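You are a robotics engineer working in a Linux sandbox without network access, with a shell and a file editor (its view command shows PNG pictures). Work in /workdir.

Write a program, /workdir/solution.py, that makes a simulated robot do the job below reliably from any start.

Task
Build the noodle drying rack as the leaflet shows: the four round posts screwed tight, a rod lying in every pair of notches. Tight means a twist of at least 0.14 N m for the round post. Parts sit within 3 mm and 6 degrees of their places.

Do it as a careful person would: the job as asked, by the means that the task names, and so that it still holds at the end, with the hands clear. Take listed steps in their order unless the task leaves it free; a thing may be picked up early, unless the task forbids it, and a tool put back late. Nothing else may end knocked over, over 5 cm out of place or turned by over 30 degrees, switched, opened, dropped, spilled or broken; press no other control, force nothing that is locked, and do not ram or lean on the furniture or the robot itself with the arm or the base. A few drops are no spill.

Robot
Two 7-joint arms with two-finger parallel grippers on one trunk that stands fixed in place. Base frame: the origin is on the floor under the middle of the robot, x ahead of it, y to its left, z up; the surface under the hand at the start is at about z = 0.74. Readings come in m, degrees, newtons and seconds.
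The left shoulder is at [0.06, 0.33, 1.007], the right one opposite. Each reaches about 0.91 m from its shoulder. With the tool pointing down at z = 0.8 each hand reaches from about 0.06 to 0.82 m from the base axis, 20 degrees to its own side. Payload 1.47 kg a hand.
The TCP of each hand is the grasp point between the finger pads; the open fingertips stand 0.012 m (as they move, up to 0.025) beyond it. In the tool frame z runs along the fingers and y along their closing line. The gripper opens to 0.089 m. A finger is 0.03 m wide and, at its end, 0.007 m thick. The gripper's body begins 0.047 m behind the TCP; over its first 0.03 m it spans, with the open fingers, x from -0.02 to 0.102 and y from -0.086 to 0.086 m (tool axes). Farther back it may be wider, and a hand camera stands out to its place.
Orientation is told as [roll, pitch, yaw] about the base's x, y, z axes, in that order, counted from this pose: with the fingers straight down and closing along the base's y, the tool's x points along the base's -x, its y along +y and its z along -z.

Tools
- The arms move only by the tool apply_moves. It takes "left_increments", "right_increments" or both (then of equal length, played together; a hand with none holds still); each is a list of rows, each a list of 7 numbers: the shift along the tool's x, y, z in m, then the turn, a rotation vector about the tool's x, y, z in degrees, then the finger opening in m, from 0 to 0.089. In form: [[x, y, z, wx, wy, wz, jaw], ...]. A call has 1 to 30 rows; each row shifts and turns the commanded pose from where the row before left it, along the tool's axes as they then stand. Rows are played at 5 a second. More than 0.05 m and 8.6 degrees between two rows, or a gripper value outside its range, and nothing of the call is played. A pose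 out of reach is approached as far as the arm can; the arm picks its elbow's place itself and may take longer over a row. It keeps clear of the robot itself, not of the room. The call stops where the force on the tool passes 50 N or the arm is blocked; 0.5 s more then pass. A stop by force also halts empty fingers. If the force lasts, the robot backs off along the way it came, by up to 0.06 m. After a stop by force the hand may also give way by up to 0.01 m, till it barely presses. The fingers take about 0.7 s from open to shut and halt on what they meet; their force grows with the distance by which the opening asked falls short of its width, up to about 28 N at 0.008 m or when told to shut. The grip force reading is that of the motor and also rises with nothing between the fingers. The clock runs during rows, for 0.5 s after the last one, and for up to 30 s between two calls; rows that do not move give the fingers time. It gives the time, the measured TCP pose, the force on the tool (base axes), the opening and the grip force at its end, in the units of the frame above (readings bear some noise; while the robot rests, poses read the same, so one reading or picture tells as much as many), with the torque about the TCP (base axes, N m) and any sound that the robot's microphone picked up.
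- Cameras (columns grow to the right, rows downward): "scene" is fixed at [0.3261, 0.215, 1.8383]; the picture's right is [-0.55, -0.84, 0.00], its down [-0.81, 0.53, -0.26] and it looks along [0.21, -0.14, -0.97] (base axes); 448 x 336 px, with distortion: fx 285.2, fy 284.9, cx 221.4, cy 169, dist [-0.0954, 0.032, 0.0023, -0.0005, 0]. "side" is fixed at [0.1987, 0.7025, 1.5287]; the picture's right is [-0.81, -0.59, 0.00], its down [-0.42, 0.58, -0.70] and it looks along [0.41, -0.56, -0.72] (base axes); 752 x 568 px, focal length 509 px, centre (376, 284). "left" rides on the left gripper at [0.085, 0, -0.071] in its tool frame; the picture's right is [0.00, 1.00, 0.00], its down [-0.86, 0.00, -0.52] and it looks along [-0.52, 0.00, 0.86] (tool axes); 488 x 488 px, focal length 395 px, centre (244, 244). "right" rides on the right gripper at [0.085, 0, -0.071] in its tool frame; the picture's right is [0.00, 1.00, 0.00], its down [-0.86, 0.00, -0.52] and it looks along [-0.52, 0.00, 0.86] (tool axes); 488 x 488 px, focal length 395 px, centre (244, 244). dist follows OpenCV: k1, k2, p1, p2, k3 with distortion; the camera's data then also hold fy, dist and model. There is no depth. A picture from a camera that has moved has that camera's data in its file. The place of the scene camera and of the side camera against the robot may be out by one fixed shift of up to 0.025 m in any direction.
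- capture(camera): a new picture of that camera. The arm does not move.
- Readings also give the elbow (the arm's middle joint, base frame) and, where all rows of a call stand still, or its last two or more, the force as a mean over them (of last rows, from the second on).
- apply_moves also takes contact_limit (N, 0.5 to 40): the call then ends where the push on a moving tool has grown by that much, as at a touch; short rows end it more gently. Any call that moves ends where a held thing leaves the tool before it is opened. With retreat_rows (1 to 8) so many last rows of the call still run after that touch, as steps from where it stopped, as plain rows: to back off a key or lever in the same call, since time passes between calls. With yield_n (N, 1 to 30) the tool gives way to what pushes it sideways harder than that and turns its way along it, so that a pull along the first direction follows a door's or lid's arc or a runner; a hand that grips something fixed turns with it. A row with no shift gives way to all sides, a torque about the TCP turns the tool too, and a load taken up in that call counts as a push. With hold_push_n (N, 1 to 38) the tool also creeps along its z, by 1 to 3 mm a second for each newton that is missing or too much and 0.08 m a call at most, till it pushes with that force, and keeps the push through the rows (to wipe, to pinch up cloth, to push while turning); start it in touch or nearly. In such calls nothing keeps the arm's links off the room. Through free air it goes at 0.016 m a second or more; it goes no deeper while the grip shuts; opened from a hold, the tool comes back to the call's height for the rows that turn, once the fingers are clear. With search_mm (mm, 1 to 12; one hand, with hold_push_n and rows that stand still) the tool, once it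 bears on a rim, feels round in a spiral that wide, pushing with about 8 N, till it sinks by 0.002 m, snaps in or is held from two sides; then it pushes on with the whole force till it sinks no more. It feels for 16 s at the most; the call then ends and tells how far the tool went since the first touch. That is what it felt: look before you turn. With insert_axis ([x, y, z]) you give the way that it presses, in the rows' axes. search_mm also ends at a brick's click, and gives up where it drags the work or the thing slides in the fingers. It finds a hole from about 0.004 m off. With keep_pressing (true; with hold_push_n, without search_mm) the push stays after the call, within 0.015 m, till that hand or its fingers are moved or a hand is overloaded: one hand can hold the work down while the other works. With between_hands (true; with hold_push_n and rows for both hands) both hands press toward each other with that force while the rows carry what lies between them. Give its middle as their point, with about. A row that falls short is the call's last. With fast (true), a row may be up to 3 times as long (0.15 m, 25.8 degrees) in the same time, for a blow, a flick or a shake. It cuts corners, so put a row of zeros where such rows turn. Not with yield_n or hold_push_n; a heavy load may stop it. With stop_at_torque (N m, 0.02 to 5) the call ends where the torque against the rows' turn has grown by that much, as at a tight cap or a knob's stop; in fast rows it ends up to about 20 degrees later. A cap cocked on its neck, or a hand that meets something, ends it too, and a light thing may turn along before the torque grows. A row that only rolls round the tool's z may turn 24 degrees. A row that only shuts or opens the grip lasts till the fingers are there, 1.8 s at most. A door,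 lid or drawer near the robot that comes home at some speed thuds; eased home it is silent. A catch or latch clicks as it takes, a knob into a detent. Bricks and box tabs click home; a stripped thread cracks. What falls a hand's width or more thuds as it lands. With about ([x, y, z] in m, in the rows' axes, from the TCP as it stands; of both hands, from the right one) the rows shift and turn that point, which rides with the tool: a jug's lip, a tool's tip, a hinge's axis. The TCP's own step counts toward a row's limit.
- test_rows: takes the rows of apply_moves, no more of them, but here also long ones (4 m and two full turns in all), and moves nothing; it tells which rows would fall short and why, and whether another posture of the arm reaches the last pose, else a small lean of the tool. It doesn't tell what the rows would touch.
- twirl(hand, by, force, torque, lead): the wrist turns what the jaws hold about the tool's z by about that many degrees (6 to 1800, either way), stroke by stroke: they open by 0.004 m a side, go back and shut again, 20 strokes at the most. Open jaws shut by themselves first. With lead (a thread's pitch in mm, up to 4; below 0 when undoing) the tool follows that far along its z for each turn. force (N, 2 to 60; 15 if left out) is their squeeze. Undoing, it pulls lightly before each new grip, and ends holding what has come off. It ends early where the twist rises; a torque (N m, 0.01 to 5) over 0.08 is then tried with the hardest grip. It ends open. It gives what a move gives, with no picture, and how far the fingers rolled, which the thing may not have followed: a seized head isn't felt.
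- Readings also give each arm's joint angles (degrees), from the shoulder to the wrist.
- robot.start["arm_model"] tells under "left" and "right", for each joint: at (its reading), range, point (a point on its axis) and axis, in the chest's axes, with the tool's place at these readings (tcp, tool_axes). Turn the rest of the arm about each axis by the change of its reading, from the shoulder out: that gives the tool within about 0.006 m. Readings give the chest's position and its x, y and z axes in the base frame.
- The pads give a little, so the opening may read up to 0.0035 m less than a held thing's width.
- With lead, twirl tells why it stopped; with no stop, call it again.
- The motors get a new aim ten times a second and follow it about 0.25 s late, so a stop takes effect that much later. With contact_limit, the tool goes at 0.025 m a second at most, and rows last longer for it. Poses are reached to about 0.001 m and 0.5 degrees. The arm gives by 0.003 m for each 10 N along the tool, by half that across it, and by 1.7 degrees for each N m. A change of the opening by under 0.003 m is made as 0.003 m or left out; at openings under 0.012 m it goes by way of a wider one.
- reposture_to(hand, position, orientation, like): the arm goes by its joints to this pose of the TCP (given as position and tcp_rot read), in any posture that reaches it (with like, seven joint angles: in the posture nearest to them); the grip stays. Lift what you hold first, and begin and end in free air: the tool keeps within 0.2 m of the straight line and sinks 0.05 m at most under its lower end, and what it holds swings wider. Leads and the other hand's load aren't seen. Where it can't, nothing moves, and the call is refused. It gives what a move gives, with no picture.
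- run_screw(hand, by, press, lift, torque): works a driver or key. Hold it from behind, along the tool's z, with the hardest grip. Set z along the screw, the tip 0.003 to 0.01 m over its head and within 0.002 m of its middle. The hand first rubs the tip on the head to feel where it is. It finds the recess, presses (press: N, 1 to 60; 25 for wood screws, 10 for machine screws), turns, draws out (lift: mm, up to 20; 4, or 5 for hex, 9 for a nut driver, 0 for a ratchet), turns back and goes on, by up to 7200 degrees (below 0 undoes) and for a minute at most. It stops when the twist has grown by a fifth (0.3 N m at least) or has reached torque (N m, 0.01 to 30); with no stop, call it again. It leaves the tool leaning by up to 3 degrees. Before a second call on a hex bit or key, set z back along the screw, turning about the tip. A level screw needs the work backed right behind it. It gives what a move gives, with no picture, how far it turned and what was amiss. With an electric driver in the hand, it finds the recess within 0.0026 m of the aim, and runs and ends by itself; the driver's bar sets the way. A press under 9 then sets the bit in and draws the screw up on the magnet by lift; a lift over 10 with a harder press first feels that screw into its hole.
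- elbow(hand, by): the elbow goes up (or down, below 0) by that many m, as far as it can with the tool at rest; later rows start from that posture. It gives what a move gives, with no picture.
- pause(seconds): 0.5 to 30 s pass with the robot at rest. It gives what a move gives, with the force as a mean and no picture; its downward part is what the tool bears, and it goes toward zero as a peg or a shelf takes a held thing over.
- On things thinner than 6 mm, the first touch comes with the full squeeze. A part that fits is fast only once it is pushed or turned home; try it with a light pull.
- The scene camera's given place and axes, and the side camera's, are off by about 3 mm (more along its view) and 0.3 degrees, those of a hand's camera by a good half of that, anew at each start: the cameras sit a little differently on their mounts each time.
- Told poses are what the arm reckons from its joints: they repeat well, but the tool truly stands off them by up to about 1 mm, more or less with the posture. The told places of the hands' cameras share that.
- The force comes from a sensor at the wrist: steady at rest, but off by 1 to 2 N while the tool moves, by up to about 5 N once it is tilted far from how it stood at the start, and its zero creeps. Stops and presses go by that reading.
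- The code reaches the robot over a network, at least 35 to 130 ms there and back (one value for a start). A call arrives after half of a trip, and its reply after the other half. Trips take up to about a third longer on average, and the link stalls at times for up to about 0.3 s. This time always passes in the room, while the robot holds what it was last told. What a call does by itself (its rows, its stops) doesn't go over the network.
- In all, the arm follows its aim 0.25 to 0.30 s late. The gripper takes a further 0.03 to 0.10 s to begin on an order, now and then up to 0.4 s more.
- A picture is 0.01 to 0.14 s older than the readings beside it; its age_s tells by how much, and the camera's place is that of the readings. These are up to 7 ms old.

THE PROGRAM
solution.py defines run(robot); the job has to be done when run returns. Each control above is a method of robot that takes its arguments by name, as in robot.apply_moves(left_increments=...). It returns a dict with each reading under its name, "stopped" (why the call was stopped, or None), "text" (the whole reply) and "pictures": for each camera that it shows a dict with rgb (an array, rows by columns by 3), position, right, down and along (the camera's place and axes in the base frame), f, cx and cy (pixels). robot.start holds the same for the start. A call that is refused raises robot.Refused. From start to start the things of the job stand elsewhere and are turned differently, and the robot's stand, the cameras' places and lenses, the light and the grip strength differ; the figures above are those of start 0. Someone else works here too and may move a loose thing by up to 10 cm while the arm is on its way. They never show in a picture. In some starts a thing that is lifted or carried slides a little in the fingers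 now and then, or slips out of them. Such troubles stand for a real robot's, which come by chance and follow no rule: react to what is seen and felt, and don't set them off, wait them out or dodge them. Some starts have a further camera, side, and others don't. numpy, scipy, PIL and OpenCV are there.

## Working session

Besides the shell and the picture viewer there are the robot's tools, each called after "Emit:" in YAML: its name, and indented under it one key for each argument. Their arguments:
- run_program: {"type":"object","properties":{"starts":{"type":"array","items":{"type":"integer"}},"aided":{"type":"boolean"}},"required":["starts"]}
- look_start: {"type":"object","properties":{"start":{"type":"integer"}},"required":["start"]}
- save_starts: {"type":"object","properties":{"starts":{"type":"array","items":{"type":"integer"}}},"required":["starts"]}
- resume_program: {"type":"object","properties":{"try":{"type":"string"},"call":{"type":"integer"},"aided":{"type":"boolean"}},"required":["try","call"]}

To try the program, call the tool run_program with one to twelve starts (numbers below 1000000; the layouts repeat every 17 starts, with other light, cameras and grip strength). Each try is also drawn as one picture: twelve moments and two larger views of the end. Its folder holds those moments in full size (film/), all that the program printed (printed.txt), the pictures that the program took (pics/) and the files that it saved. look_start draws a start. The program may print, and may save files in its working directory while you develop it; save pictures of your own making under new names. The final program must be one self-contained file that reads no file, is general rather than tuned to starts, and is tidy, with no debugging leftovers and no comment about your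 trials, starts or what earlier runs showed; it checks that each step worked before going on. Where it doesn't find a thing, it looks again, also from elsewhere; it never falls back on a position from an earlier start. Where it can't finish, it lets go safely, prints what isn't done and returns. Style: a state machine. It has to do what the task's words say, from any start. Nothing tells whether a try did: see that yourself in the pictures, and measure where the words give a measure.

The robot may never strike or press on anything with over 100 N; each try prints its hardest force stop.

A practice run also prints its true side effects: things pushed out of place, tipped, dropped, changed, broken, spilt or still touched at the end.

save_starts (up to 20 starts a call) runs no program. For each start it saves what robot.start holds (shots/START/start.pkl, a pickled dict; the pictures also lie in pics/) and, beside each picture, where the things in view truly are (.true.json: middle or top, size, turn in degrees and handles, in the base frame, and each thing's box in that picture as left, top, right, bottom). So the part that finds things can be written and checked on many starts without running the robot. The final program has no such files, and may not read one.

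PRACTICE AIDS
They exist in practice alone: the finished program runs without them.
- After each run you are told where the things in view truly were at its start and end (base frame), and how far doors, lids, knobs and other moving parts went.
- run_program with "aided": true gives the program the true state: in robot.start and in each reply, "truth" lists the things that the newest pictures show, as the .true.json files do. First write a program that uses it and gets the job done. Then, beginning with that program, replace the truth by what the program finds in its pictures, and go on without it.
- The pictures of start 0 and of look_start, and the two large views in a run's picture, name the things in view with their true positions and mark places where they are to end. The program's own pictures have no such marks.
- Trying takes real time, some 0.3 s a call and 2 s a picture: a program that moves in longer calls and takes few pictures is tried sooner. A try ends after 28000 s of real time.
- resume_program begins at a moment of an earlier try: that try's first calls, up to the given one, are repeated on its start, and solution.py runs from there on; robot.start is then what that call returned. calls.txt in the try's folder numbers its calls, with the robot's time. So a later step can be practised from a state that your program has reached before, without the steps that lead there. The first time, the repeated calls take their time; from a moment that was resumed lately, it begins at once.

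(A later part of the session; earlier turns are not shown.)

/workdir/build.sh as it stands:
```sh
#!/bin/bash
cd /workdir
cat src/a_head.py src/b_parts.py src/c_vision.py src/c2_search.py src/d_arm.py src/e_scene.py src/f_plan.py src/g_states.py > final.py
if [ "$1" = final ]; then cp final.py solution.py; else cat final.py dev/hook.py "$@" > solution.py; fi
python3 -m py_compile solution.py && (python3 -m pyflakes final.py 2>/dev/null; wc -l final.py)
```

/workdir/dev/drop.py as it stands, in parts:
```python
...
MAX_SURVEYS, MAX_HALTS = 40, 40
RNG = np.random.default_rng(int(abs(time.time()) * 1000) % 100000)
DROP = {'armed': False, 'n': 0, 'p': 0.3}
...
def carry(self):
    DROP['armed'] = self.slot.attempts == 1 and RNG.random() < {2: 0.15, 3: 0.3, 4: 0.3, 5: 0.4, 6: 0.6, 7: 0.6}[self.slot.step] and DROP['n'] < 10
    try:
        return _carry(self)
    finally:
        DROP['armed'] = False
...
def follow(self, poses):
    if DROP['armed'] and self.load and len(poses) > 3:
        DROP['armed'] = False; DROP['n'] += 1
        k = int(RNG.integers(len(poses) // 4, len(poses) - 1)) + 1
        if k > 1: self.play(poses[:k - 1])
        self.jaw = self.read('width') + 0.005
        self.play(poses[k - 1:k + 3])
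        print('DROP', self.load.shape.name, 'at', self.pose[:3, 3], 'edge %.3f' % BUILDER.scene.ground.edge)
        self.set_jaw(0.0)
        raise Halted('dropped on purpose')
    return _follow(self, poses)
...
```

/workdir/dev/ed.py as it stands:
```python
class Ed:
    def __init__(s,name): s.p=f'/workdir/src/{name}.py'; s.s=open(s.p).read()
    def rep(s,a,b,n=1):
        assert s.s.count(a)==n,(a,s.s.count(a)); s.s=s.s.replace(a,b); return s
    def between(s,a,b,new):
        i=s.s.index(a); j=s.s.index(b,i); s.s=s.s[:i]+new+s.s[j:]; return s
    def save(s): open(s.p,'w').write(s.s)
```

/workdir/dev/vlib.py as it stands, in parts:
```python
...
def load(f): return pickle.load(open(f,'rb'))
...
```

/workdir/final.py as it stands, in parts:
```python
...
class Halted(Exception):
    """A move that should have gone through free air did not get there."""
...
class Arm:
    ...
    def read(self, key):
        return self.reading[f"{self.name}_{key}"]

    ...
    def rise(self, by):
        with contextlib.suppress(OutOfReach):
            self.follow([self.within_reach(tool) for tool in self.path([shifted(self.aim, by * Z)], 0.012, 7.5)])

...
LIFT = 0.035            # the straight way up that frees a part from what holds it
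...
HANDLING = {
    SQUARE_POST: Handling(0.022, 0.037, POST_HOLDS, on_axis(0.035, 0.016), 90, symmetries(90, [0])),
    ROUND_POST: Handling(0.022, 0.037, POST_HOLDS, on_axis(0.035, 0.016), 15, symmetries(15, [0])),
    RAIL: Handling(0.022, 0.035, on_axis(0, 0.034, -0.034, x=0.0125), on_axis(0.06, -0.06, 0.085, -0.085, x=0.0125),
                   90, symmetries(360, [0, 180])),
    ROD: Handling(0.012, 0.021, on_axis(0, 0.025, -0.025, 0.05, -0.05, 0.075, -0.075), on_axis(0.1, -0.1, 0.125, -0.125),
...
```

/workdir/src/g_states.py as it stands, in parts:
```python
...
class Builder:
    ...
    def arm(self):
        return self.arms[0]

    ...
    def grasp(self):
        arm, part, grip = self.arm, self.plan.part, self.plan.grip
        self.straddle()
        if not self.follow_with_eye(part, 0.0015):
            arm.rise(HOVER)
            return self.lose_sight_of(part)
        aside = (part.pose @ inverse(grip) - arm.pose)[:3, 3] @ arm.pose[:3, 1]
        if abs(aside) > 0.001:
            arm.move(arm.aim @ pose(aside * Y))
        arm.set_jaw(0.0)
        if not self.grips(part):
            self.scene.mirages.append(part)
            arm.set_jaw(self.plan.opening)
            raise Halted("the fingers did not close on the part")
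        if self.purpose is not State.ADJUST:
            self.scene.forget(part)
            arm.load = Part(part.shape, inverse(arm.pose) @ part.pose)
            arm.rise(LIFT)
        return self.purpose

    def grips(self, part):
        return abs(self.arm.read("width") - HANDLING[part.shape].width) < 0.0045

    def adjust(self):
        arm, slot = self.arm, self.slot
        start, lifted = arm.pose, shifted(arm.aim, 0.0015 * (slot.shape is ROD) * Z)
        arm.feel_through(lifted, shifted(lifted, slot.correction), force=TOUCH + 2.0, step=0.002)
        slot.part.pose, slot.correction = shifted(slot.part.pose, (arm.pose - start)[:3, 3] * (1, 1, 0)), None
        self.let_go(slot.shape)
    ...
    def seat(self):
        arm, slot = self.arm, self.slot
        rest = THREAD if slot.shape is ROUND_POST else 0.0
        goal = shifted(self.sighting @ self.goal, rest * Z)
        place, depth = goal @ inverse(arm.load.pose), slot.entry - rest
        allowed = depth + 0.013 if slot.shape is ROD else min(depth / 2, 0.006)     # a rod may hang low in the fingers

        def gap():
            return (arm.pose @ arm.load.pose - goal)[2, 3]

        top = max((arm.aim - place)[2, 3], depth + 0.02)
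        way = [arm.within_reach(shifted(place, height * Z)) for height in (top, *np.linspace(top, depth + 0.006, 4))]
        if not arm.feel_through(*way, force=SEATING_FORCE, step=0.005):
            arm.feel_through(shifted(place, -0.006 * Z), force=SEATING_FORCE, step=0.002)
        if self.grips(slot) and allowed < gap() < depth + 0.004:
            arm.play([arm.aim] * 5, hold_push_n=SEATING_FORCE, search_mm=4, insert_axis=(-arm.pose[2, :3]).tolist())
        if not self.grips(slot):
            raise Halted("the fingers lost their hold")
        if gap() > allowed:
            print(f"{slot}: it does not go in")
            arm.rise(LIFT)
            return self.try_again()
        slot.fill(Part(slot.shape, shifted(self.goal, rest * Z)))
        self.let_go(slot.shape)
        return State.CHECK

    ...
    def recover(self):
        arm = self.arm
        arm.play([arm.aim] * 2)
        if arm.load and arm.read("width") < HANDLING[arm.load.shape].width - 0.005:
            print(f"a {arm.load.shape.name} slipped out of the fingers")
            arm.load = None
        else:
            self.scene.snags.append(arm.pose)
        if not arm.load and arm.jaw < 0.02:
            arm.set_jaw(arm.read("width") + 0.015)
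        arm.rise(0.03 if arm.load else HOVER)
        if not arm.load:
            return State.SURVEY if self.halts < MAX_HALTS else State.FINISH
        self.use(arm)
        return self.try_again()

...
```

View /workdir/v/a.png

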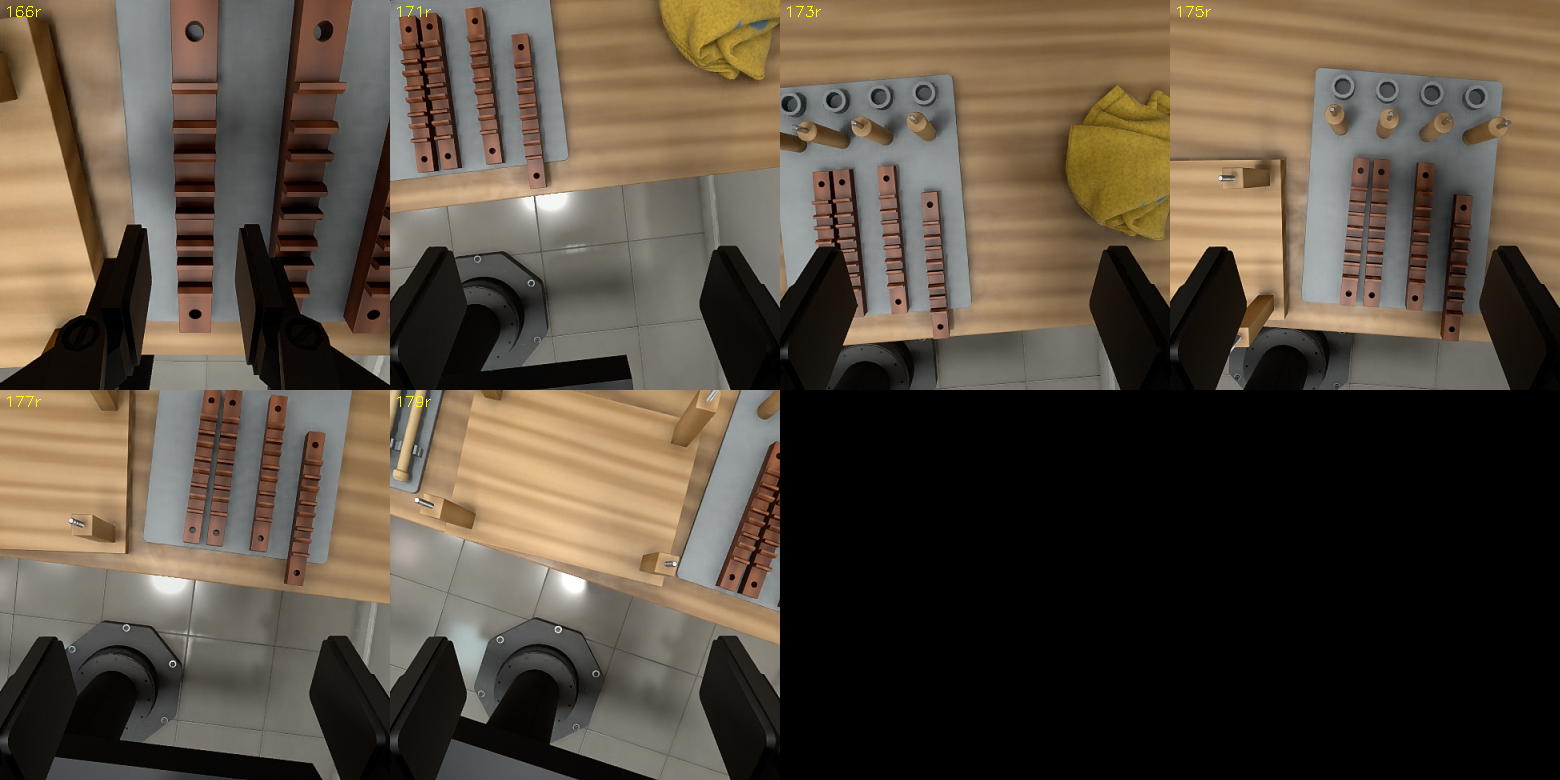

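```bash
cd /workdir && python3 - <<'E'
exec(open('dev/ed.py').read())
Ed('g_states').rep('''            arm.rise(LIFT)
        return self.purpose

    def grips(self, part):
        return abs(self.arm.read("width") - HANDLING[part.shape].width) < 0.0045
''','''            arm.rise(LIFT)
            self.confirm_hold()
        return self.purpose

    def grips(self, part):
        return abs(self.arm.read("width") - HANDLING[part.shape].width) < 0.0045

    def confirm_hold(self):
        if not self.grips(self.arm.load):
            raise Halted("the fingers lost their hold")
''').rep('''        if not self.grips(slot):
            raise Halted("the fingers lost their hold")
        if gap()''','''        self.confirm_hold()
        if gap()''').rep('''        if arm.load and arm.read("width") < HANDLING[arm.load.shape].width - 0.005:''','''        if arm.load and arm.read("width") < HANDLING[arm.load.shape].width - 0.0045:''').save()
s=open('dev/drop.py').read()
s=s.replace("{2: 0.15, 3: 0.3, 4: 0.3, 5: 0.4, 6: 0.6, 7: 0.6}","{2: 0.3, 3: 0.35, 4: 0.12, 5: 0.55, 6: 0.45, 7: 0.2}").replace("len(poses) // 4, len(poses) - 1","len(poses) // 6, len(poses) - 1")
s=s.replace("int(abs(time.time()) * 1000) % 100000","None")
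open('dev/drop.py','w').write(s)
E
./build.sh dev/drop.py
```

```text
2151 final.py
```

Emit:
run_program:
  starts: [0,1,2,4,5,6,7,9,10,11,13,16]
  aided: true

```text
start 0: the program ran to its end; ended at 1342 s after 645 calls; force stops 0; side effects: none; picture: runs/026_start0/film.png
truly, at the start (base frame, m): noodle rack base middle [0.558, 0.048, 0.753], turned -99.0 degrees; square post middle [0.643, -0.19, 0.817], turned -90.0 degrees; square post middle [0.643, -0.25, 0.817], turned -90.0 degrees; square post middle [0.643, -0.31, 0.817], turned -90.0 degrees; square post middle [0.643, -0.37, 0.817], turned -90.0 degrees; notched rail middle [0.448, -0.19, 0.76], turned -90.0 degrees; notched rail middle [0.448, -0.25, 0.76], turned -90.0 degrees; notched rail middle [0.448, -0.31, 0.76], turned -90.0 degrees; notched rail middle [0.448, -0.37, 0.76], turned -90.0 degrees; drying rod middle [0.505, 0.472, 0.762], turned 0.0 degrees; drying rod middle [0.505, 0.44, 0.762], turned 0.0 degrees; drying rod middle [0.505, 0.408, 0.762], turned 0.0 degrees; drying rod middle [0.505, 0.376, 0.762], turned 0.0 degrees; drying rod middle [0.505, 0.344, 0.762], turned 0.0 degrees; drying rod middle [0.505, 0.312, 0.762], turned 0.0 degrees; drying rod middle [0.505, 0.28, 0.762], turned 0.0 degrees
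truly, at the end (base frame, m): noodle rack base middle [0.444, 0.045, 0.753], turned -85.0 degrees; square post middle [0.518, 0.177, 0.82], turned -84.0 degrees; square post middle [0.349, 0.161, 0.82], turned 5.0 degrees; square post middle [0.541, -0.072, 0.821], turned -85.0 degrees; square post middle [0.371, -0.088, 0.82], turned -85.0 degrees; notched rail middle [0.433, 0.168, 0.873], turned -85.0 degrees; notched rail middle [0.456, -0.08, 0.873], turned -85.0 degrees; notched rail middle [0.448, -0.31, 0.76], turned -90.0 degrees; notched rail middle [0.448, -0.37, 0.76], turned -90.0 degrees; drying rod middle [0.505, 0.472, 0.762], turned 0.0 degrees; drying rod middle [0.505, 0.44, 0.762], turned 0.0 degrees; drying rod middle [0.505, 0.408, 0.762], turned 0.0 degrees; drying rod middle [0.696, 0.056, 0.749], turned -54.0 degrees; drying rod middle [0.418, 0.061, 0.888], turned -88.0 degrees; drying rod middle [0.461, 0.044, 0.883], turned -85.0 degrees; drying rod middle [0.495, 0.048, 0.883], turned -85.0 degrees
444 DROP rail at [ 0.4657 -0.1923  0.9813] edge 0.298
446 stopped while trying to bring it over its place and look at both: dropped on purpose
447 a rail slipped out of the fingers
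620 DROP rod at [ 0.4304 -0.0677  0.991 ] edge 0.298
621 stopped while trying to bring it over its place and look at both: dropped on purpose
622 a rod slipped out of the fingers
812 step 4, rod at [0.0, 0.017, 0.117] on the base: not seated
817 a rod is not where it was seen
868 not found: {'rod': 1}
946 not found: {'rod': 1}
1029 not found: {'rod': 1}
1029 LOST rod
1072 a rod is not where it was seen
1123 not found: {'rod': 1}
1123 LOST rod
1193 step 4, rod at [0.0, 0.017, 0.117] on the base: it does not go in
1206 step 4, rod at [0.0, 0.017, 0.117] on the base: it does not go in
1218 step 4, rod at [0.0, 0.017, 0.117] on the base: it does not go in
1231 step 4, rod at [0.0, 0.017, 0.117] on the base: it does not go in
1289 step 4, rod at [0.0, 0.017, 0.117] on the base: it does not go in
1302 step 4, rod at [0.0, 0.017, 0.117] on the base: it does not go in
1314 step 4, rod at [0.0, 0.017, 0.117] on the base: it does not go in
1342 not done: step 4, rod at [0.0, 0.017, 0.117] on the base is missing
not done: step 4, rod at [0.0, 0.051, 0.117] on the base is missing
not done: step 5, round post at [-0.125, -0.085, 0.111] on the base is missing
not done: step 5, round post at [-0.125, 0.085, 0.111] on the base is missing
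not done: step 5, round post at [0.125, -0.085, 0.111] on the base is missing
not done: step 5, round post at [0.125, 0.085, 0.111] on the base is missing
not done: step 6, rail at [-0.125, 0.0, 0.206] on the base is missing
not done: step 6, rail at [0.125, 0.0, 0.206] on the base is missing
not done: step 7, rod at [0.0, -0.051, 0.228] on the base is missing
not done: step 7, rod at [0.0, -0.017, 0.228] on the base is missing
sim 1342s real 1887s cpu 610s calls 645 surveys 7 halts 2 shifts 1 twists []

start 1: the program ran to its end; ended at 3599 s after 1669 calls; force stops 0; side effects: none; picture: runs/026_start1/film.png
truly, at the start (base frame, m): noodle rack base middle [0.656, -0.035, 0.753], turned 164.0 degrees; square post middle [0.793, -0.29, 0.817], turned -90.0 degrees; square post middle [0.793, -0.35, 0.817], turned -90.0 degrees; square post middle [0.793, -0.41, 0.817], turned -90.0 degrees; square post middle [0.793, -0.47, 0.817], turned -90.0 degrees; notched rail middle [0.598, -0.29, 0.76], turned -90.0 degrees; notched rail middle [0.584, -0.374, 0.76], turned 79.0 degrees; notched rail middle [0.563, -0.541, 0.751], turned 85.0 degrees; notched rail middle [0.598, -0.47, 0.76], turned -90.0 degrees; drying rod middle [0.663, 0.375, 0.762], turned 0.0 degrees; drying rod middle [0.663, 0.343, 0.762], turned 0.0 degrees; drying rod middle [0.663, 0.311, 0.762], turned 0.0 degrees; drying rod middle [0.663, 0.279, 0.762], turned 0.0 degrees; drying rod middle [0.663, 0.247, 0.762], turned 0.0 degrees; drying rod middle [0.663, 0.215, 0.762], turned 0.0 degrees; drying rod middle [0.663, 0.183, 0.762], turned 0.0 degrees
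truly, at the end (base frame, m): noodle rack base middle [0.62, -0.026, 0.753], turned 169.0 degrees; square post middle [0.513, 0.081, 0.82], turned -14.0 degrees; square post middle [0.759, 0.034, 0.82], turned -104.0 degrees; square post middle [0.727, -0.133, 0.82], turned 166.0 degrees; square post middle [0.481, -0.086, 0.82], turned -104.0 degrees; notched rail middle [0.498, -0.002, 0.873], turned -11.0 degrees; notched rail middle [0.744, -0.049, 0.984], turned 169.0 degrees; notched rail middle [0.743, -0.048, 0.873], turned 170.0 degrees; notched rail middle [0.498, -0.003, 0.984], turned -10.0 degrees; drying rod middle [0.623, -0.008, 0.994], turned -10.0 degrees; drying rod middle [0.632, 0.093, 0.749], turned -10.0 degrees; drying rod middle [0.617, -0.042, 0.994], turned -11.0 degrees; drying rod middle [0.61, -0.076, 0.994], turned -11.0 degrees; drying rod middle [0.629, 0.025, 0.883], turned -11.0 degrees; drying rod middle [0.623, -0.008, 0.883], turned -11.0 degrees; drying rod middle [0.617, -0.041, 0.883], turned -11.0 degrees
228 step 2, square post at [-0.125, -0.085, 0.0] on the base: it does not go in
263 stopped while trying to bring it over its place and look at both: stopped in row 21 (right hand): the held thing left the tool; the commanded pose is now the measured one
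264 a square post slipped out of the fingers
360 a square post is not where it was seen
414 not found: {'square post': 1}
590 the rack is not where it was
636 a square post is not where it was seen
855 stopped while trying to bring it over its place and look at both: stopped in row 14 (right hand): the held thing left the tool; the commanded pose is now the measured one
856 a rail slipped out of the fingers
1055 DROP rod at [0.6579 0.0411 1.0017] edge 0.446
1056 stopped while trying to bring it over its place and look at both: dropped on purpose
1058 a rod slipped out of the fingers
1256 DROP rod at [0.6594 0.09   1.0255] edge 0.446
1257 stopped while trying to bring it over its place and look at both: dropped on purpose
1262 a rod slipped out of the fingers
2114 DROP round post at [ 0.6882 -0.3842  1.0159] edge 0.446
2115 stopped while trying to bring it over its place and look at both: dropped on purpose
2116 a round post slipped out of the fingers
2624 stopped while trying to take the part: stopped in row 3 (right hand): the held thing left the tool; the commanded pose is now the measured one
2625 a rail slipped out of the fingers
2711 a rail is not where it was seen
2866 DROP rod at [0.6607 0.2807 1.043 ] edge 0.446
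2867 stopped while trying to bring it over its place and look at both: dropped on purpose
2869 a rod slipped out of the fingers
3016 DROP rod at [0.6605 0.2944 1.1115] edge 0.446
3017 stopped while trying to bring it over its place and look at both: dropped on purpose
3018 a rod slipped out of the fingers
3163 DROP rod at [0.6228 0.0793 1.103 ] edge 0.446
3164 stopped while trying to bring it over its place and look at both: dropped on purpose
3165 a rod slipped out of the fingers
3293 step 7, rod at [0.0, -0.051, 0.228] on the base: no way to get a part there
3358 step 7, rod at [0.0, -0.051, 0.228] on the base: no way to get a part there
3432 step 7, rod at [0.0, -0.051, 0.228] on the base: no way to get a part there
3509 step 7, rod at [0.0, -0.051, 0.228] on the base: no way to get a part there
3599 not done: step 7, rod at [0.0, -0.051, 0.228] on the base is missing
sim 3599s real 3339s cpu 508s calls 1669 surveys 18 halts 9 shifts 1 twists [0.2, 0.2, 0.2, 0.23]

start 2: the simulator could not run this start; take another

start 4: the program ran to its end; ended at 2325 s after 1230 calls; force stops 0; side effects: none; picture: runs/026_start4/film.png
truly, at the start (base frame, m): noodle rack base middle [0.517, 0.093, 0.753], turned 11.0 degrees; square post middle [0.643, -0.14, 0.817], turned -90.0 degrees; square post middle [0.643, -0.2, 0.817], turned -90.0 degrees; square post middle [0.643, -0.26, 0.817], turned -90.0 degrees; square post middle [0.643, -0.32, 0.817], turned -90.0 degrees; notched rail middle [0.448, -0.14, 0.76], turned -90.0 degrees; notched rail middle [0.448, -0.2, 0.76], turned -90.0 degrees; notched rail middle [0.448, -0.26, 0.76], turned -90.0 degrees; notched rail middle [0.42, -0.337, 0.76], turned -78.0 degrees;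 drying rod middle [0.516, 0.524, 0.762], turned -2.0 degrees; drying rod middle [0.515, 0.492, 0.762], turned -2.0 degrees; drying rod middle [0.514, 0.46, 0.762], turned -2.0 degrees; drying rod middle [0.513, 0.428, 0.762], turned -2.0 degrees; drying rod middle [0.511, 0.396, 0.762], turned -2.0 degrees; drying rod middle [0.51, 0.364, 0.762], turned -2.0 degrees; drying rod middle [0.509, 0.332, 0.762], turned -2.0 degrees
truly, at the end (base frame, m): noodle rack base middle [0.447, 0.071, 0.753], turned -2.0 degrees; square post middle [0.575, 0.153, 0.82], turned -95.0 degrees; square post middle [0.57, -0.017, 0.82], turned -95.0 degrees; square post middle [0.325, 0.16, 0.82], turned -5.0 degrees; square post middle [0.32, -0.01, 0.82], turned -5.0 degrees; notched rail middle [0.573, 0.069, 0.873], turned -2.0 degrees; notched rail middle [0.322, 0.074, 0.873], turned -1.0 degrees; notched rail middle [0.499, -0.051, 0.828], turned -18.0 degrees; notched rail middle [0.42, -0.337, 0.76], turned -78.0 degrees; drying rod middle [0.516, 0.524, 0.762], turned -2.0 degrees; drying rod middle [0.515, 0.492, 0.762], turned -2.0 degrees; drying rod middle [0.514, 0.46, 0.762], turned -2.0 degrees; drying rod middle [0.513, 0.428, 0.762], turned -2.0 degrees; drying rod middle [0.449, 0.123, 0.883], turned -1.0 degrees; drying rod middle [0.448, 0.089, 0.883], turned -1.0 degrees; drying rod middle [0.447, 0.054, 0.883], turned -1.0 degrees
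395 DROP rail at [ 0.4273 -0.1235  0.9808] edge 0.298
396 stopped while trying to bring it over its place and look at both: dropped on purpose
397 a rail slipped out of the fingers
998 DROP round post at [ 0.5822 -0.242   1.0166] edge 0.298
999 stopped while trying to bring it over its place and look at both: dropped on purpose
1000 a round post slipped out of the fingers
1234 stopped while trying to bring it over its place and look at both: stopped in row 19 (right hand): the held thing left the tool; the commanded pose is now the measured one
1235 a round post slipped out of the fingers
1596 DROP rail at [0.5152 0.0224 1.0904] edge 0.298
1597 stopped while trying to bring it over its place and look at both: dropped on purpose
1598 a rail slipped out of the fingers
1692 stopped while trying to take the part: the fingers met something on the way down
1763 stopped while trying to take the part: the fingers met something on the way down
1835 stopped while trying to take the part: the fingers met something on the way down
1908 stopped while trying to take the part: the fingers met something on the way down
1982 stopped while trying to take the part: the fingers met something on the way down
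2051 stopped while trying to take the part: the fingers met something on the way down
2122 stopped while trying to take the part: the fingers met something on the way down
2189 stopped while trying to take the part: the fingers met something on the way down
2261 stopped while trying to take the part: the fingers met something on the way down
2325 not done: step 6, rail at [-0.125, 0.0, 0.206] on the base is missing
not done: step 6, rail at [0.125, 0.0, 0.206] on the base is missing
not done: step 7, rod at [0.0, -0.051, 0.228] on the base is missing
not done: step 7, rod at [0.0, -0.017, 0.228] on the base is missing
not done: step 7, rod at [0.0, 0.017, 0.228] on the base is missing
not done: step 7, rod at [0.0, 0.051, 0.228] on the base is missing
sim 2325s real 2119s cpu 277s calls 1230 surveys 14 halts 13 shifts 1 twists [0.22, 0.26, 0.2, 0.22]

start 5: the program ran to its end; ended at 1641 s after 778 calls; force stops 0; side effects: none; picture: runs/026_start5/film.png
truly, at the start (base frame, m): noodle rack base middle [0.547, -0.049, 0.753], turned -95.0 degrees; square post middle [0.693, -0.29, 0.817], turned -90.0 degrees; square post middle [0.693, -0.35, 0.817], turned -90.0 degrees; square post middle [0.693, -0.41, 0.817], turned -90.0 degrees; square post middle [0.693, -0.47, 0.817], turned -90.0 degrees; notched rail middle [0.528, -0.252, 0.76], turned -89.0 degrees; notched rail middle [0.475, -0.351, 0.76], turned 103.0 degrees; notched rail middle [0.498, -0.41, 0.76], turned -90.0 degrees; notched rail middle [0.569, -0.544, 0.751], turned 92.0 degrees; drying rod middle [0.592, 0.411, 0.749], turned -1.0 degrees; drying rod middle [0.555, 0.34, 0.762], turned 0.0 degrees; drying rod middle [0.555, 0.308, 0.762], turned 0.0 degrees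; drying rod middle [0.555, 0.276, 0.762], turned 0.0 degrees; drying rod middle [0.555, 0.244, 0.762], turned 0.0 degrees; drying rod middle [0.555, 0.212, 0.762], turned 0.0 degrees; drying rod middle [0.555, 0.18, 0.762], turned 0.0 degrees
truly, at the end (base frame, m): noodle rack base middle [0.547, -0.05, 0.753], turned -95.0 degrees; square post middle [0.642, 0.068, 0.82], turned -98.0 degrees; square post middle [0.452, -0.168, 0.821], turned -3.0 degrees; square post middle [0.473, 0.082, 0.82], turned -8.0 degrees; square post middle [0.622, -0.181, 0.821], turned -98.0 degrees; notched rail middle [0.538, -0.175, 0.874], turned -95.0 degrees; notched rail middle [0.475, -0.351, 0.76], turned 103.0 degrees; notched rail middle [0.498, -0.41, 0.76], turned -90.0 degrees; notched rail middle [0.558, 0.074, 0.873], turned 85.0 degrees; drying rod middle [0.599, -0.051, 0.883], turned -94.0 degrees; drying rod middle [0.555, 0.34, 0.762], turned 0.0 degrees; drying rod middle [0.555, 0.308, 0.762], turned 0.0 degrees; drying rod middle [0.555, 0.276, 0.762], turned 0.0 degrees; drying rod middle [0.555, 0.244, 0.762], turned 0.0 degrees; drying rod middle [0.498, -0.043, 0.883], turned -94.0 degrees; drying rod middle [0.565, -0.05, 0.883], turned -95.0 degrees
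191 DROP square post at [ 0.602  -0.1351  0.9826] edge 0.346
193 stopped while trying to bring it over its place and look at both: dropped on purpose
194 a square post slipped out of the fingers
953 DROP round post at [ 0.5222 -0.0015  1.0183] edge 0.346
954 stopped while trying to bring it over its place and look at both: dropped on purpose
955 a round post slipped out of the fingers
1356 step 5, round post at [-0.125, 0.085, 0.111] on the base: no way to get a part there
1409 step 5, round post at [-0.125, 0.085, 0.111] on the base: no way to get a part there
1471 step 5, round post at [-0.125, 0.085, 0.111] on the base: no way to get a part there
1546 step 5, round post at [-0.125, 0.085, 0.111] on the base: no way to get a part there
1642 not done: step 4, rod at [0.0, 0.051, 0.117] on the base is out of its place
not done: step 5, round post at [-0.125, 0.085, 0.111] on the base is missing
not done: step 6, rail at [-0.125, 0.0, 0.206] on the base is missing
not done: step 6, rail at [0.125, 0.0, 0.206] on the base is missing
not done: step 7, rod at [0.0, -0.051, 0.228] on the base is missing
not done: step 7, rod at [0.0, -0.017, 0.228] on the base is missing
not done: step 7, rod at [0.0, 0.017, 0.228] on the base is missing
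not done: step 7, rod at [0.0, 0.051, 0.228] on the base is missing
sim 1642s real 1856s cpu 301s calls 778 surveys 7 halts 2 shifts 0 twists [0.2, 0.2, 0.22]

start 6: the program ran to its end; ended at 2426 s after 1232 calls; force stops 0; side effects: none; picture: runs/026_start6/film.png
truly, at the start (base frame, m): noodle rack base middle [0.594, 0.092, 0.753], turned -85.0 degrees; square post middle [0.693, -0.14, 0.817], turned -90.0 degrees; square post middle [0.693, -0.2, 0.817], turned -90.0 degrees; square post middle [0.693, -0.26, 0.817], turned -90.0 degrees; square post middle [0.693, -0.32, 0.817], turned -90.0 degrees; notched rail middle [0.49, -0.116, 0.76], turned -78.0 degrees; notched rail middle [0.498, -0.2, 0.76], turned -90.0 degrees; notched rail middle [0.486, -0.242, 0.76], turned 91.0 degrees; notched rail middle [0.498, -0.32, 0.76], turned -90.0 degrees; drying rod middle [0.576, 0.523, 0.762], turned 1.0 degrees; drying rod middle [0.576, 0.491, 0.762], turned 1.0 degrees; drying rod middle [0.577, 0.459, 0.762], turned 1.0 degrees; drying rod middle [0.577, 0.427, 0.762], turned 1.0 degrees; drying rod middle [0.578, 0.395, 0.762], turned 1.0 degrees; drying rod middle [0.578, 0.363, 0.762], turned 1.0 degrees; drying rod middle [0.579, 0.331, 0.762], turned 1.0 degrees
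truly, at the end (base frame, m): noodle rack base middle [0.481, 0.085, 0.753], turned -78.0 degrees; square post middle [0.538, 0.225, 0.82], turned -81.0 degrees; square post middle [0.591, -0.019, 0.82], turned -81.0 degrees; square post middle [0.372, 0.189, 0.82], turned 9.0 degrees; square post middle [0.425, -0.055, 0.82], turned -81.0 degrees; notched rail middle [0.456, 0.206, 0.873], turned -78.0 degrees; notched rail middle [0.454, 0.207, 0.984], turned -77.0 degrees; notched rail middle [0.508, -0.037, 0.984], turned 102.0 degrees; notched rail middle [0.509, -0.038, 0.873], turned -77.0 degrees; drying rod middle [0.431, 0.073, 0.994], turned -78.0 degrees; drying rod middle [0.464, 0.08, 0.994], turned -77.0 degrees; drying rod middle [0.497, 0.088, 0.994], turned -77.0 degrees; drying rod middle [0.53, 0.095, 0.994], turned -78.0 degrees; drying rod middle [0.432, 0.074, 0.883], turned -77.0 degrees; drying rod middle [0.466, 0.081, 0.883], turned -77.0 degrees; drying rod middle [0.498, 0.089, 0.883], turned -78.0 degrees
266 DROP square post at [0.4085 0.1985 0.9091] edge 0.346
267 stopped while trying to bring it over its place and look at both: dropped on purpose
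268 a square post slipped out of the fingers
399 DROP square post at [ 0.5571 -0.1829  1.0067] edge 0.346
400 stopped while trying to bring it over its place and look at both: dropped on purpose
401 a square post slipped out of the fingers
607 the rack is not where it was
676 DROP rail at [0.4762 0.1949 0.9822] edge 0.346
677 stopped while trying to bring it over its place and look at both: dropped on purpose
678 a rail slipped out of the fingers
1277 DROP round post at [ 0.6568 -0.3484  1.0176] edge 0.346
1278 stopped while trying to bring it over its place and look at both: dropped on purpose
1279 a round post slipped out of the fingers
1718 DROP round post at [ 0.4756 -0.2907  1.0215] edge 0.346
1719 stopped while trying to bring it over its place and look at both: dropped on purpose
1720 a round post slipped out of the fingers
1993 a rail is not where it was seen
2107 DROP rail at [ 0.5399 -0.0875  1.0868] edge 0.346
2108 stopped while trying to bring it over its place and look at both: dropped on purpose
2109 a rail slipped out of the fingers
2426 the rack is built
sim 2426s real 2218s cpu 259s calls 1232 surveys 8 halts 6 shifts 1 twists [0.19, 0.22, 0.2, 0.25]

start 7: the simulator could not run this start; take another

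start 9: the program ran to its end; ended at 2843 s after 1440 calls; force stops 0; side effects: none; picture: runs/026_start9/film.png
truly, at the start (base frame, m): noodle rack base middle [0.658, -0.021, 0.753], turned -1.0 degrees; square post middle [0.793, -0.24, 0.817], turned -90.0 degrees; square post middle [0.793, -0.3, 0.817], turned -90.0 degrees; square post middle [0.793, -0.36, 0.817], turned -90.0 degrees; square post middle [0.793, -0.42, 0.817], turned -90.0 degrees; notched rail middle [0.598, -0.24, 0.76], turned -90.0 degrees; notched rail middle [0.598, -0.3, 0.76], turned -90.0 degrees; notched rail middle [0.575, -0.346, 0.76], turned -88.0 degrees; notched rail middle [0.565, -0.466, 0.76], turned -71.0 degrees; drying rod middle [0.655, 0.422, 0.762], turned 0.0 degrees; drying rod middle [0.655, 0.39, 0.762], turned 0.0 degrees; drying rod middle [0.655, 0.358, 0.762], turned 0.0 degrees; drying rod middle [0.655, 0.326, 0.762], turned 0.0 degrees; drying rod middle [0.655, 0.294, 0.762], turned 0.0 degrees; drying rod middle [0.655, 0.262, 0.762], turned 0.0 degrees; drying rod middle [0.655, 0.23, 0.762], turned 0.0 degrees
truly, at the end (base frame, m): noodle rack base middle [0.622, -0.018, 0.753], turned -10.0 degrees; square post middle [0.76, 0.043, 0.82], turned -103.0 degrees; square post middle [0.729, -0.124, 0.82], turned -103.0 degrees; square post middle [0.514, 0.088, 0.82], turned -14.0 degrees; square post middle [0.483, -0.079, 0.82], turned -103.0 degrees; notched rail middle [0.5, 0.005, 0.873], turned -10.0 degrees; notched rail middle [0.745, -0.04, 0.984], turned -10.0 degrees; notched rail middle [0.499, 0.004, 0.984], turned -10.0 degrees; notched rail middle [0.745, -0.04, 0.873], turned 170.0 degrees;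 drying rod middle [0.631, 0.032, 0.994], turned -10.0 degrees; drying rod middle [0.626, -0.001, 0.994], turned -10.0 degrees; drying rod middle [0.619, -0.034, 0.994], turned -11.0 degrees; drying rod middle [0.613, -0.069, 0.994], turned -10.0 degrees; drying rod middle [0.631, 0.034, 0.883], turned -10.0 degrees; drying rod middle [0.625, 0.0, 0.883], turned -10.0 degrees; drying rod middle [0.619, -0.034, 0.883], turned -10.0 degrees
267 stopped while trying to bring it over its place and look at both: row 1 steps farther than a row can; nothing moved
268 a square post slipped out of the fingers
657 DROP round post at [ 0.7336 -0.1597  1.0147] edge 0.446
659 stopped while trying to bring it over its place and look at both: dropped on purpose
660 a round post slipped out of the fingers
956 stopped while trying to lay it on a bare spot instead: stopped in row 13 (right hand): the held thing left the tool; the commanded pose is now the measured one
956 a round post slipped out of the fingers
1305 DROP round post at [ 0.7355 -0.2982  1.0165] edge 0.446
1306 stopped while trying to bring it over its place and look at both: dropped on purpose
1307 a round post slipped out of the fingers
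1752 DROP round post at [ 0.621  -0.2412  1.016 ] edge 0.446
1752 stopped while trying to bring it over its place and look at both: dropped on purpose
1754 a round post slipped out of the fingers
2230 DROP rail at [ 0.5601 -0.1678  1.0876] edge 0.446
2231 stopped while trying to bring it over its place and look at both: dropped on purpose
2232 a rail slipped out of the fingers
2379 stopped while trying to bring it over its place and look at both: stopped in row 21 (left hand): the held thing left the tool; the commanded pose is now the measured one
2380 a rod slipped out of the fingers
2430 not found: {'rod': 1}
2588 step 7, rod at [0.0, -0.051, 0.228] on the base: not seen there
2843 the rack is built
sim 2843s real 2723s cpu 548s calls 1440 surveys 12 halts 7 shifts 1 twists [0.19, 0.2, 0.24, 0.2]

start 10: the simulator could not run this start; take another

start 11: the program ran to its end; ended at 1928 s after 928 calls; force stops 0; side effects: none; picture: runs/026_start11/film.png
truly, at the start (base frame, m): noodle rack base middle [0.632, 0.043, 0.753], turned -74.0 degrees; square post middle [0.793, -0.19, 0.817], turned -90.0 degrees; square post middle [0.793, -0.25, 0.817], turned -90.0 degrees; square post middle [0.793, -0.31, 0.817], turned -90.0 degrees; square post middle [0.793, -0.37, 0.817], turned -90.0 degrees; notched rail middle [0.598, -0.19, 0.76], turned -90.0 degrees; notched rail middle [0.598, -0.25, 0.76], turned -90.0 degrees; notched rail middle [0.598, -0.31, 0.76], turned -90.0 degrees; notched rail middle [0.598, -0.37, 0.76], turned -90.0 degrees; drying rod middle [0.655, 0.472, 0.762], turned 0.0 degrees; drying rod middle [0.655, 0.44, 0.762], turned 0.0 degrees; drying rod middle [0.655, 0.408, 0.762], turned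 0.0 degrees; drying rod middle [0.655, 0.376, 0.762], turned 0.0 degrees; drying rod middle [0.655, 0.344, 0.762], turned 0.0 degrees; drying rod middle [0.655, 0.312, 0.762], turned 0.0 degrees; drying rod middle [0.655, 0.28, 0.762], turned 0.0 degrees
truly, at the end (base frame, m): noodle rack base middle [0.589, 0.034, 0.753], turned -74.0 degrees; square post middle [0.637, 0.177, 0.821], turned -77.0 degrees; square post middle [0.474, 0.131, 0.821], turned -77.0 degrees; square post middle [0.706, -0.063, 0.82], turned -77.0 degrees; square post middle [0.542, -0.11, 0.82], turned 16.0 degrees; notched rail middle [0.555, 0.154, 0.873], turned -73.0 degrees; notched rail middle [0.625, -0.086, 0.873], turned -73.0 degrees; notched rail middle [0.598, -0.31, 0.76], turned -90.0 degrees; notched rail middle [0.598, -0.37, 0.76], turned -90.0 degrees; drying rod middle [0.655, 0.472, 0.762], turned 0.0 degrees; drying rod middle [0.655, 0.44, 0.762], turned 0.0 degrees; drying rod middle [0.655, 0.408, 0.762], turned 0.0 degrees; drying rod middle [0.655, 0.376, 0.762], turned 0.0 degrees; drying rod middle [0.541, 0.023, 0.883], turned -74.0 degrees; drying rod middle [0.573, 0.031, 0.883], turned -74.0 degrees; drying rod middle [0.64, 0.046, 0.883], turned -74.0 degrees
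289 stopped while trying to bring it over its place and look at both: stopped in row 4 (right hand): the held thing left the tool; the commanded pose is now the measured one
290 a square post slipped out of the fingers
403 step 2, square post at [-0.125, 0.085, 0.0] on the base: it does not go in
412 step 2, square post at [-0.125, 0.085, 0.0] on the base: it does not go in
484 DROP rail at [ 0.5955 -0.151   0.981 ] edge 0.448
485 stopped while trying to bring it over its place and look at both: dropped on purpose
486 a rail slipped out of the fingers
698 DROP rod at [ 0.5983 -0.0345  1.016 ] edge 0.448
699 stopped while trying to bring it over its place and look at both: dropped on purpose
700 a rod slipped out of the fingers
1106 DROP round post at [ 0.7161 -0.1592  1.0154] edge 0.448
1107 stopped while trying to bring it over its place and look at both: dropped on purpose
1108 a round post slipped out of the fingers
1377 DROP round post at [0.5828 0.0018 1.0169] edge 0.448
1378 stopped while trying to bring it over its place and look at both: dropped on purpose
1379 a round post slipped out of the fingers
1629 step 5, round post at [-0.125, 0.085, 0.111] on the base: no way to get a part there
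1691 step 5, round post at [-0.125, 0.085, 0.111] on the base: no way to get a part there
1773 step 5, round post at [-0.125, 0.085, 0.111] on the base: no way to get a part there
1842 step 5, round post at [-0.125, 0.085, 0.111] on the base: no way to get a part there
1928 not done: step 4, rod at [0.0, 0.051, 0.117] on the base is out of its place
not done: step 5, round post at [-0.125, 0.085, 0.111] on the base is missing
not done: step 6, rail at [-0.125, 0.0, 0.206] on the base is missing
not done: step 6, rail at [0.125, 0.0, 0.206] on the base is missing
not done: step 7, rod at [0.0, -0.051, 0.228] on the base is missing
not done: step 7, rod at [0.0, -0.017, 0.228] on the base is missing
not done: step 7, rod at [0.0, 0.017, 0.228] on the base is missing
not done: step 7, rod at [0.0, 0.051, 0.228] on the base is missing
sim 1928s real 1952s cpu 297s calls 928 surveys 10 halts 5 shifts 1 twists [0.24, 0.2, 0.2]

start 13: the program did not end by itself; ended at 270 s after 137 calls; force stops 0; side effects: none; picture: runs/026_start13/film.png
truly, at the start (base frame, m): noodle rack base middle [0.519, 0.071, 0.753], turned -91.0 degrees; square post middle [0.643, -0.14, 0.817], turned -90.0 degrees; square post middle [0.643, -0.2, 0.817], turned -90.0 degrees; square post middle [0.643, -0.26, 0.817], turned -90.0 degrees; square post middle [0.643, -0.32, 0.817], turned -90.0 degrees; notched rail middle [0.448, -0.14, 0.76], turned -90.0 degrees; notched rail middle [0.448, -0.2, 0.76], turned -90.0 degrees; notched rail middle [0.448, -0.26, 0.76], turned -90.0 degrees; notched rail middle [0.448, -0.32, 0.76], turned -90.0 degrees; drying rod middle [0.497, 0.527, 0.762], turned -1.0 degrees; drying rod middle [0.497, 0.495, 0.762],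 turned -1.0 degrees; drying rod middle [0.497, 0.463, 0.762], turned -1.0 degrees; drying rod middle [0.497, 0.431, 0.762], turned -1.0 degrees; drying rod middle [0.496, 0.399, 0.762], turned -1.0 degrees; drying rod middle [0.496, 0.367, 0.762], turned -1.0 degrees; drying rod middle [0.496, 0.335, 0.762], turned -1.0 degrees
truly, at the end (base frame, m): noodle rack base middle [0.519, 0.071, 0.753], turned -91.0 degrees; square post middle [0.606, 0.195, 0.82], turned -90.0 degrees; square post middle [0.435, 0.198, 0.82], turned -1.0 degrees; square post middle [0.678, -0.098, 0.762], turned -52.0 degrees; square post middle [0.643, -0.32, 0.817], turned -90.0 degrees; notched rail middle [0.448, -0.14, 0.76], turned -90.0 degrees; notched rail middle [0.448, -0.2, 0.76], turned -90.0 degrees; notched rail middle [0.448, -0.26, 0.76], turned -90.0 degrees; notched rail middle [0.448, -0.32, 0.76], turned -90.0 degrees; drying rod middle [0.497, 0.527, 0.762], turned -1.0 degrees; drying rod middle [0.497, 0.495, 0.762], turned -1.0 degrees; drying rod middle [0.497, 0.463, 0.762], turned -1.0 degrees; drying rod middle [0.497, 0.431, 0.762], turned -1.0 degrees; drying rod middle [0.496, 0.399, 0.762], turned -1.0 degrees; drying rod middle [0.496, 0.367, 0.762], turned -1.0 degrees; drying rod middle [0.496, 0.335, 0.762], turned -1.0 degrees
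215 DROP square post at [ 0.6038 -0.0941  0.9635] edge 0.298
216 stopped while trying to bring it over its place and look at both: dropped on purpose
217 a square post slipped out of the fingers

start 16: the simulator could not run this start; take another
```

```bash
cd /workdir; free -m; ls -la runs/026_start13 runs/026_start2 2>&1 | head -24; tail -5 runs/026_start13/calls.txt | cut -c1-200; tail -8 runs/026_start13/printed.txt; tail -5 runs/026_start13/log.txt | cut -c1-160; dmesg 2>/dev/null | tail -5; cat /sys/fs/cgroup/memory.max /sys/fs/cgroup/memory.events /sys/fs/cgroup/memory.peak 2>/dev/null; df -h /workdir | tail -1
```

```text
               total        used        free      shared  buff/cache   available
Mem:            3984         390        3330          13         507        3594
Swap:              0           0           0
runs/026_start13:
total 1436
drwxr-xr-x  4 agent agent    4096 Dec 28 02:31 .
drwxr-xr-x 89 agent agent    4096 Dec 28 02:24 ..
-rw-r--r--  1 agent agent    2954 Jan  1  1970 calls.txt
drwxr-xr-x  2 agent agent    4096 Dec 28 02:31 film
-rw-r--r--  1 agent agent 1323282 Jan  1  1970 film.png
drwxr-xr-x  2 agent agent    4096 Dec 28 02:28 pics
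-rw-r--r--  1 agent agent     195 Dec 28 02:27 printed.txt
-rw-r--r--  1 agent agent  117262 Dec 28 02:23 solution.py

runs/026_start2:
total 144
drwxr-xr-x  4 agent agent   4096 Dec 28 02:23 .
drwxr-xr-x 89 agent agent   4096 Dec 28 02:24 ..
drwxr-xr-x  2 agent agent  12288 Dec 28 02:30 .link
drwxr-xr-x  2 agent agent   4096 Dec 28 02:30 pics
-rw-r--r--  1 agent agent    195 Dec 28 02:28 printed.txt
-rw-r--r--  1 agent agent 117262 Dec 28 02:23 solution.py
133 265.7 s capture
134 267.9 s apply_moves
135 268.0 s capture
136 270.3 s apply_moves
137 270.3 s capture
215 DROP square post at [ 0.6038 -0.0941  0.9635] edge 0.298
216 stopped while trying to bring it over its place and look at both: dropped on purpose
217 a square post slipped out of the fingers
/dev/vda        252G   11G   71G  14% /tail: cannot open 'runs/026_start13/log.txt' for reading: No such file or directory
```

```bash
cd /workdir && n=$(grep "farther than" runs/026_start9/log.txt | head -1 | awk '{print $1}'); dev/lg 026_start9 $((n-5)) $((n+3)) 190 | grep -v " fit "; cat dev/hook.py | head -60
```

```text
 121 262.3 r 19 p [0.7885 -0.4182 0.8556] [0.3 15.0 -179.0] F [0.2 0.3 0.3] T [-0.02 0.03 -0.02] w 0.0368 j [ -6 -2 -10] cl4.0 
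 123 263.6 r 1 p [0.7884 -0.4182 0.8556] [0.3 15.0 -179.0] F [0.1 0.3 0.3] T [-0.01 0.02 -0.01] w 0.022 j [ -6 -2 -10] 
 124 264.9 r 3 p [0.7879 -0.4179 0.8899] [0.3 15.0 -179.0] F [0.1 0.2 -0.5] T [-0.01 0.01 -0.02] w 0.022 j [ -6 -2 -10] 
 124 264.9 CARRY right step 2 square post at [-0.125 -0.085 0.0]
 125 266.9 r 17 p [0.7877 -0.4184 1.0034] [0.3 14.9 -179.0] F [0.1 0.1 0.3] T [0.0 0.03 -0.01] w 0.0 j [-7 -2 -9] stopped in row 6 (right hand): the held thing left the tool; the commanded p
 126 266.9 REFUSED apply_moves row 1 steps farther than a row can; nothing moved
 126 266.9 PRINT stopped while trying to bring it over its place and look at both: row 1 steps farther than a row can; nothing moved
 126 266.9 RECOVER right step 2 square post at [-0.125 -0.085 0.0]
 127 268.2 r 2 p [0.7876 -0.4185 1.0032] [0.3 15.0 -179.0] F [0.3 0.3 0.1] T [-0.01 0.04 -0.01] w 0.004 j [-7 -2 -9] 
 127 268.2 PRINT a square post slipped out of the fingers
 128 269.3 r 1 p [0.7876 -0.4185 1.0032] [0.3 15.0 -179.0] F [0.0 0.3 0.2] T [-0.02 0.01 -0.01] w 0.0188 j [-7 -2 -9] 
 129 271.2 r 6 p [0.7598 -0.4147 1.0727] [0.3 14.9 -179.0] F [0.4 0.1 0.1] T [0.0 0.05 -0.01] w 0.0188 j [-7 -2 -9] 
 129 271.2 SURVEY right step 2 square post at [-0.125 -0.085 0.0]


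# ==== DEV HOOK
import pickle, time, traceback, sys
np.set_printoptions(precision=4, suppress=True, linewidth=200)
LOG = []
class Recorder:
    def __init__(s, robot):
        s.r = robot; s.start = robot.start; s.Refused = robot.Refused; s.calls = []; s.t = 0.0; s.truth = robot.start.get('truth')
        s.first = s.pack(robot.start); s.n = 0
    def pack(s, reply):
        out = {k: v for k, v in reply.items() if k not in ('pictures',)}
        out['pictures'] = {c: {**{k: v for k, v in p.items() if k != 'rgb'}, 'png': cv2.imencode('.png', p['rgb'])[1]} for c, p in (reply.get('pictures') or {}).items()}
        return out
    def __getattr__(s, name):
        def call(**kw):
            s.n += 1
            try:
                reply = getattr(s.r, name)(**kw)
            except s.r.Refused as e:
                s.calls.append((name, kw, str(e))); log('REFUSED', name, e); raise
            s.calls.append((name, kw, s.pack(reply))); s.t = reply.get('time_s', s.t)
            if reply.get('truth'): s.truth = reply['truth']
            if name == 'apply_moves':
                h = 'left' if 'left_increments' in kw else 'right'
                extra = [l for l in reply['text'].split('\n') if not l.startswith(('left', 'right', 'chest', 'time_s', 'stopped', 'truth')) and l.strip()]
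                opts = {k: v for k, v in kw.items() if 'increments' not in k}
                log('   ', h[0], len(kw[h + '_increments']), 'p', reply[h + '_position'], reply[h + '_tcp_rot'], 'F', reply[h + '_ft_force'], 'T', reply[h + '_ft_torque'], 'w', reply[h + '_width'], 'j', np.round(reply[h + '_joint angles'])[[0, 2, 6]].astype(int), opts or '', (reply['stopped'] or '')[:90], str(extra)[:300] if extra else '')
            elif name == 'test_rows' and any('short' in k for k in reply): log('    test_rows', reply['text'][:200])
            elif name == 'reposture_to': log('    reposture', kw['hand'], reply[kw['hand'] + '_position'], reply[kw['hand'] + '_tcp_rot'], reply[kw['hand'] + '_joint angles'], reply['stopped'] or '')
            elif name == 'capture': log('    capture', kw['camera'])
            return reply
        return call
REC = None
def log(*a):
    LOG.append('%4d %7.1f ' % (REC.n, REC.t) + ' '.join(str(x) for x in a))
_print = print
def print(*a):
    log('PRINT', *a); _print('%.0f' % REC.t, *a)
_fit = fit
VERBOSE = [True]
def fit(parts, views, others, frame, spread, *a, **k):
    f = _fit(parts, views, others, frame, spread, *a, **k)
    if VERBOSE[0]:
        c = frame[:3, 3]
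        log('      fit', parts[0].shape.name, len(parts), 'views', len(views), 'score %.2f' % f.score, f.seen, 'at', c, 'd', np.round((carried(f.motion, c) - c) * 1000, 1), np.round(rotation_vector(f.motion[:3, :3]), 1))
    return f
_find_loose = Scene.find_loose
def find_loose(self, views, shape, floors, rests, tries):
    VERBOSE[0] = False; t = time.process_time()
    r = _find_loose(self, views, shape, floors, rests, tries)
    log('      searched', shape.name, floors, '%.0fs' % (time.process_time() - t), sorted([round(s, 2) for s, _ in r], reverse=True)[:12])
    VERBOSE[0] = True
    return r
_admit = Scene.admit
def admit(self, matches, least):
    n = len(self.loose); _admit(self, matches, least)
    for p in self.loose[n:]:
        log('      found', p.shape.name, p.middle, 'axis', p.pose[:3, 2], 'x', p.pose[:3, 0], '%.2f' % [s for s, q in matches if q is p][0])
Scene.admit = admit
```

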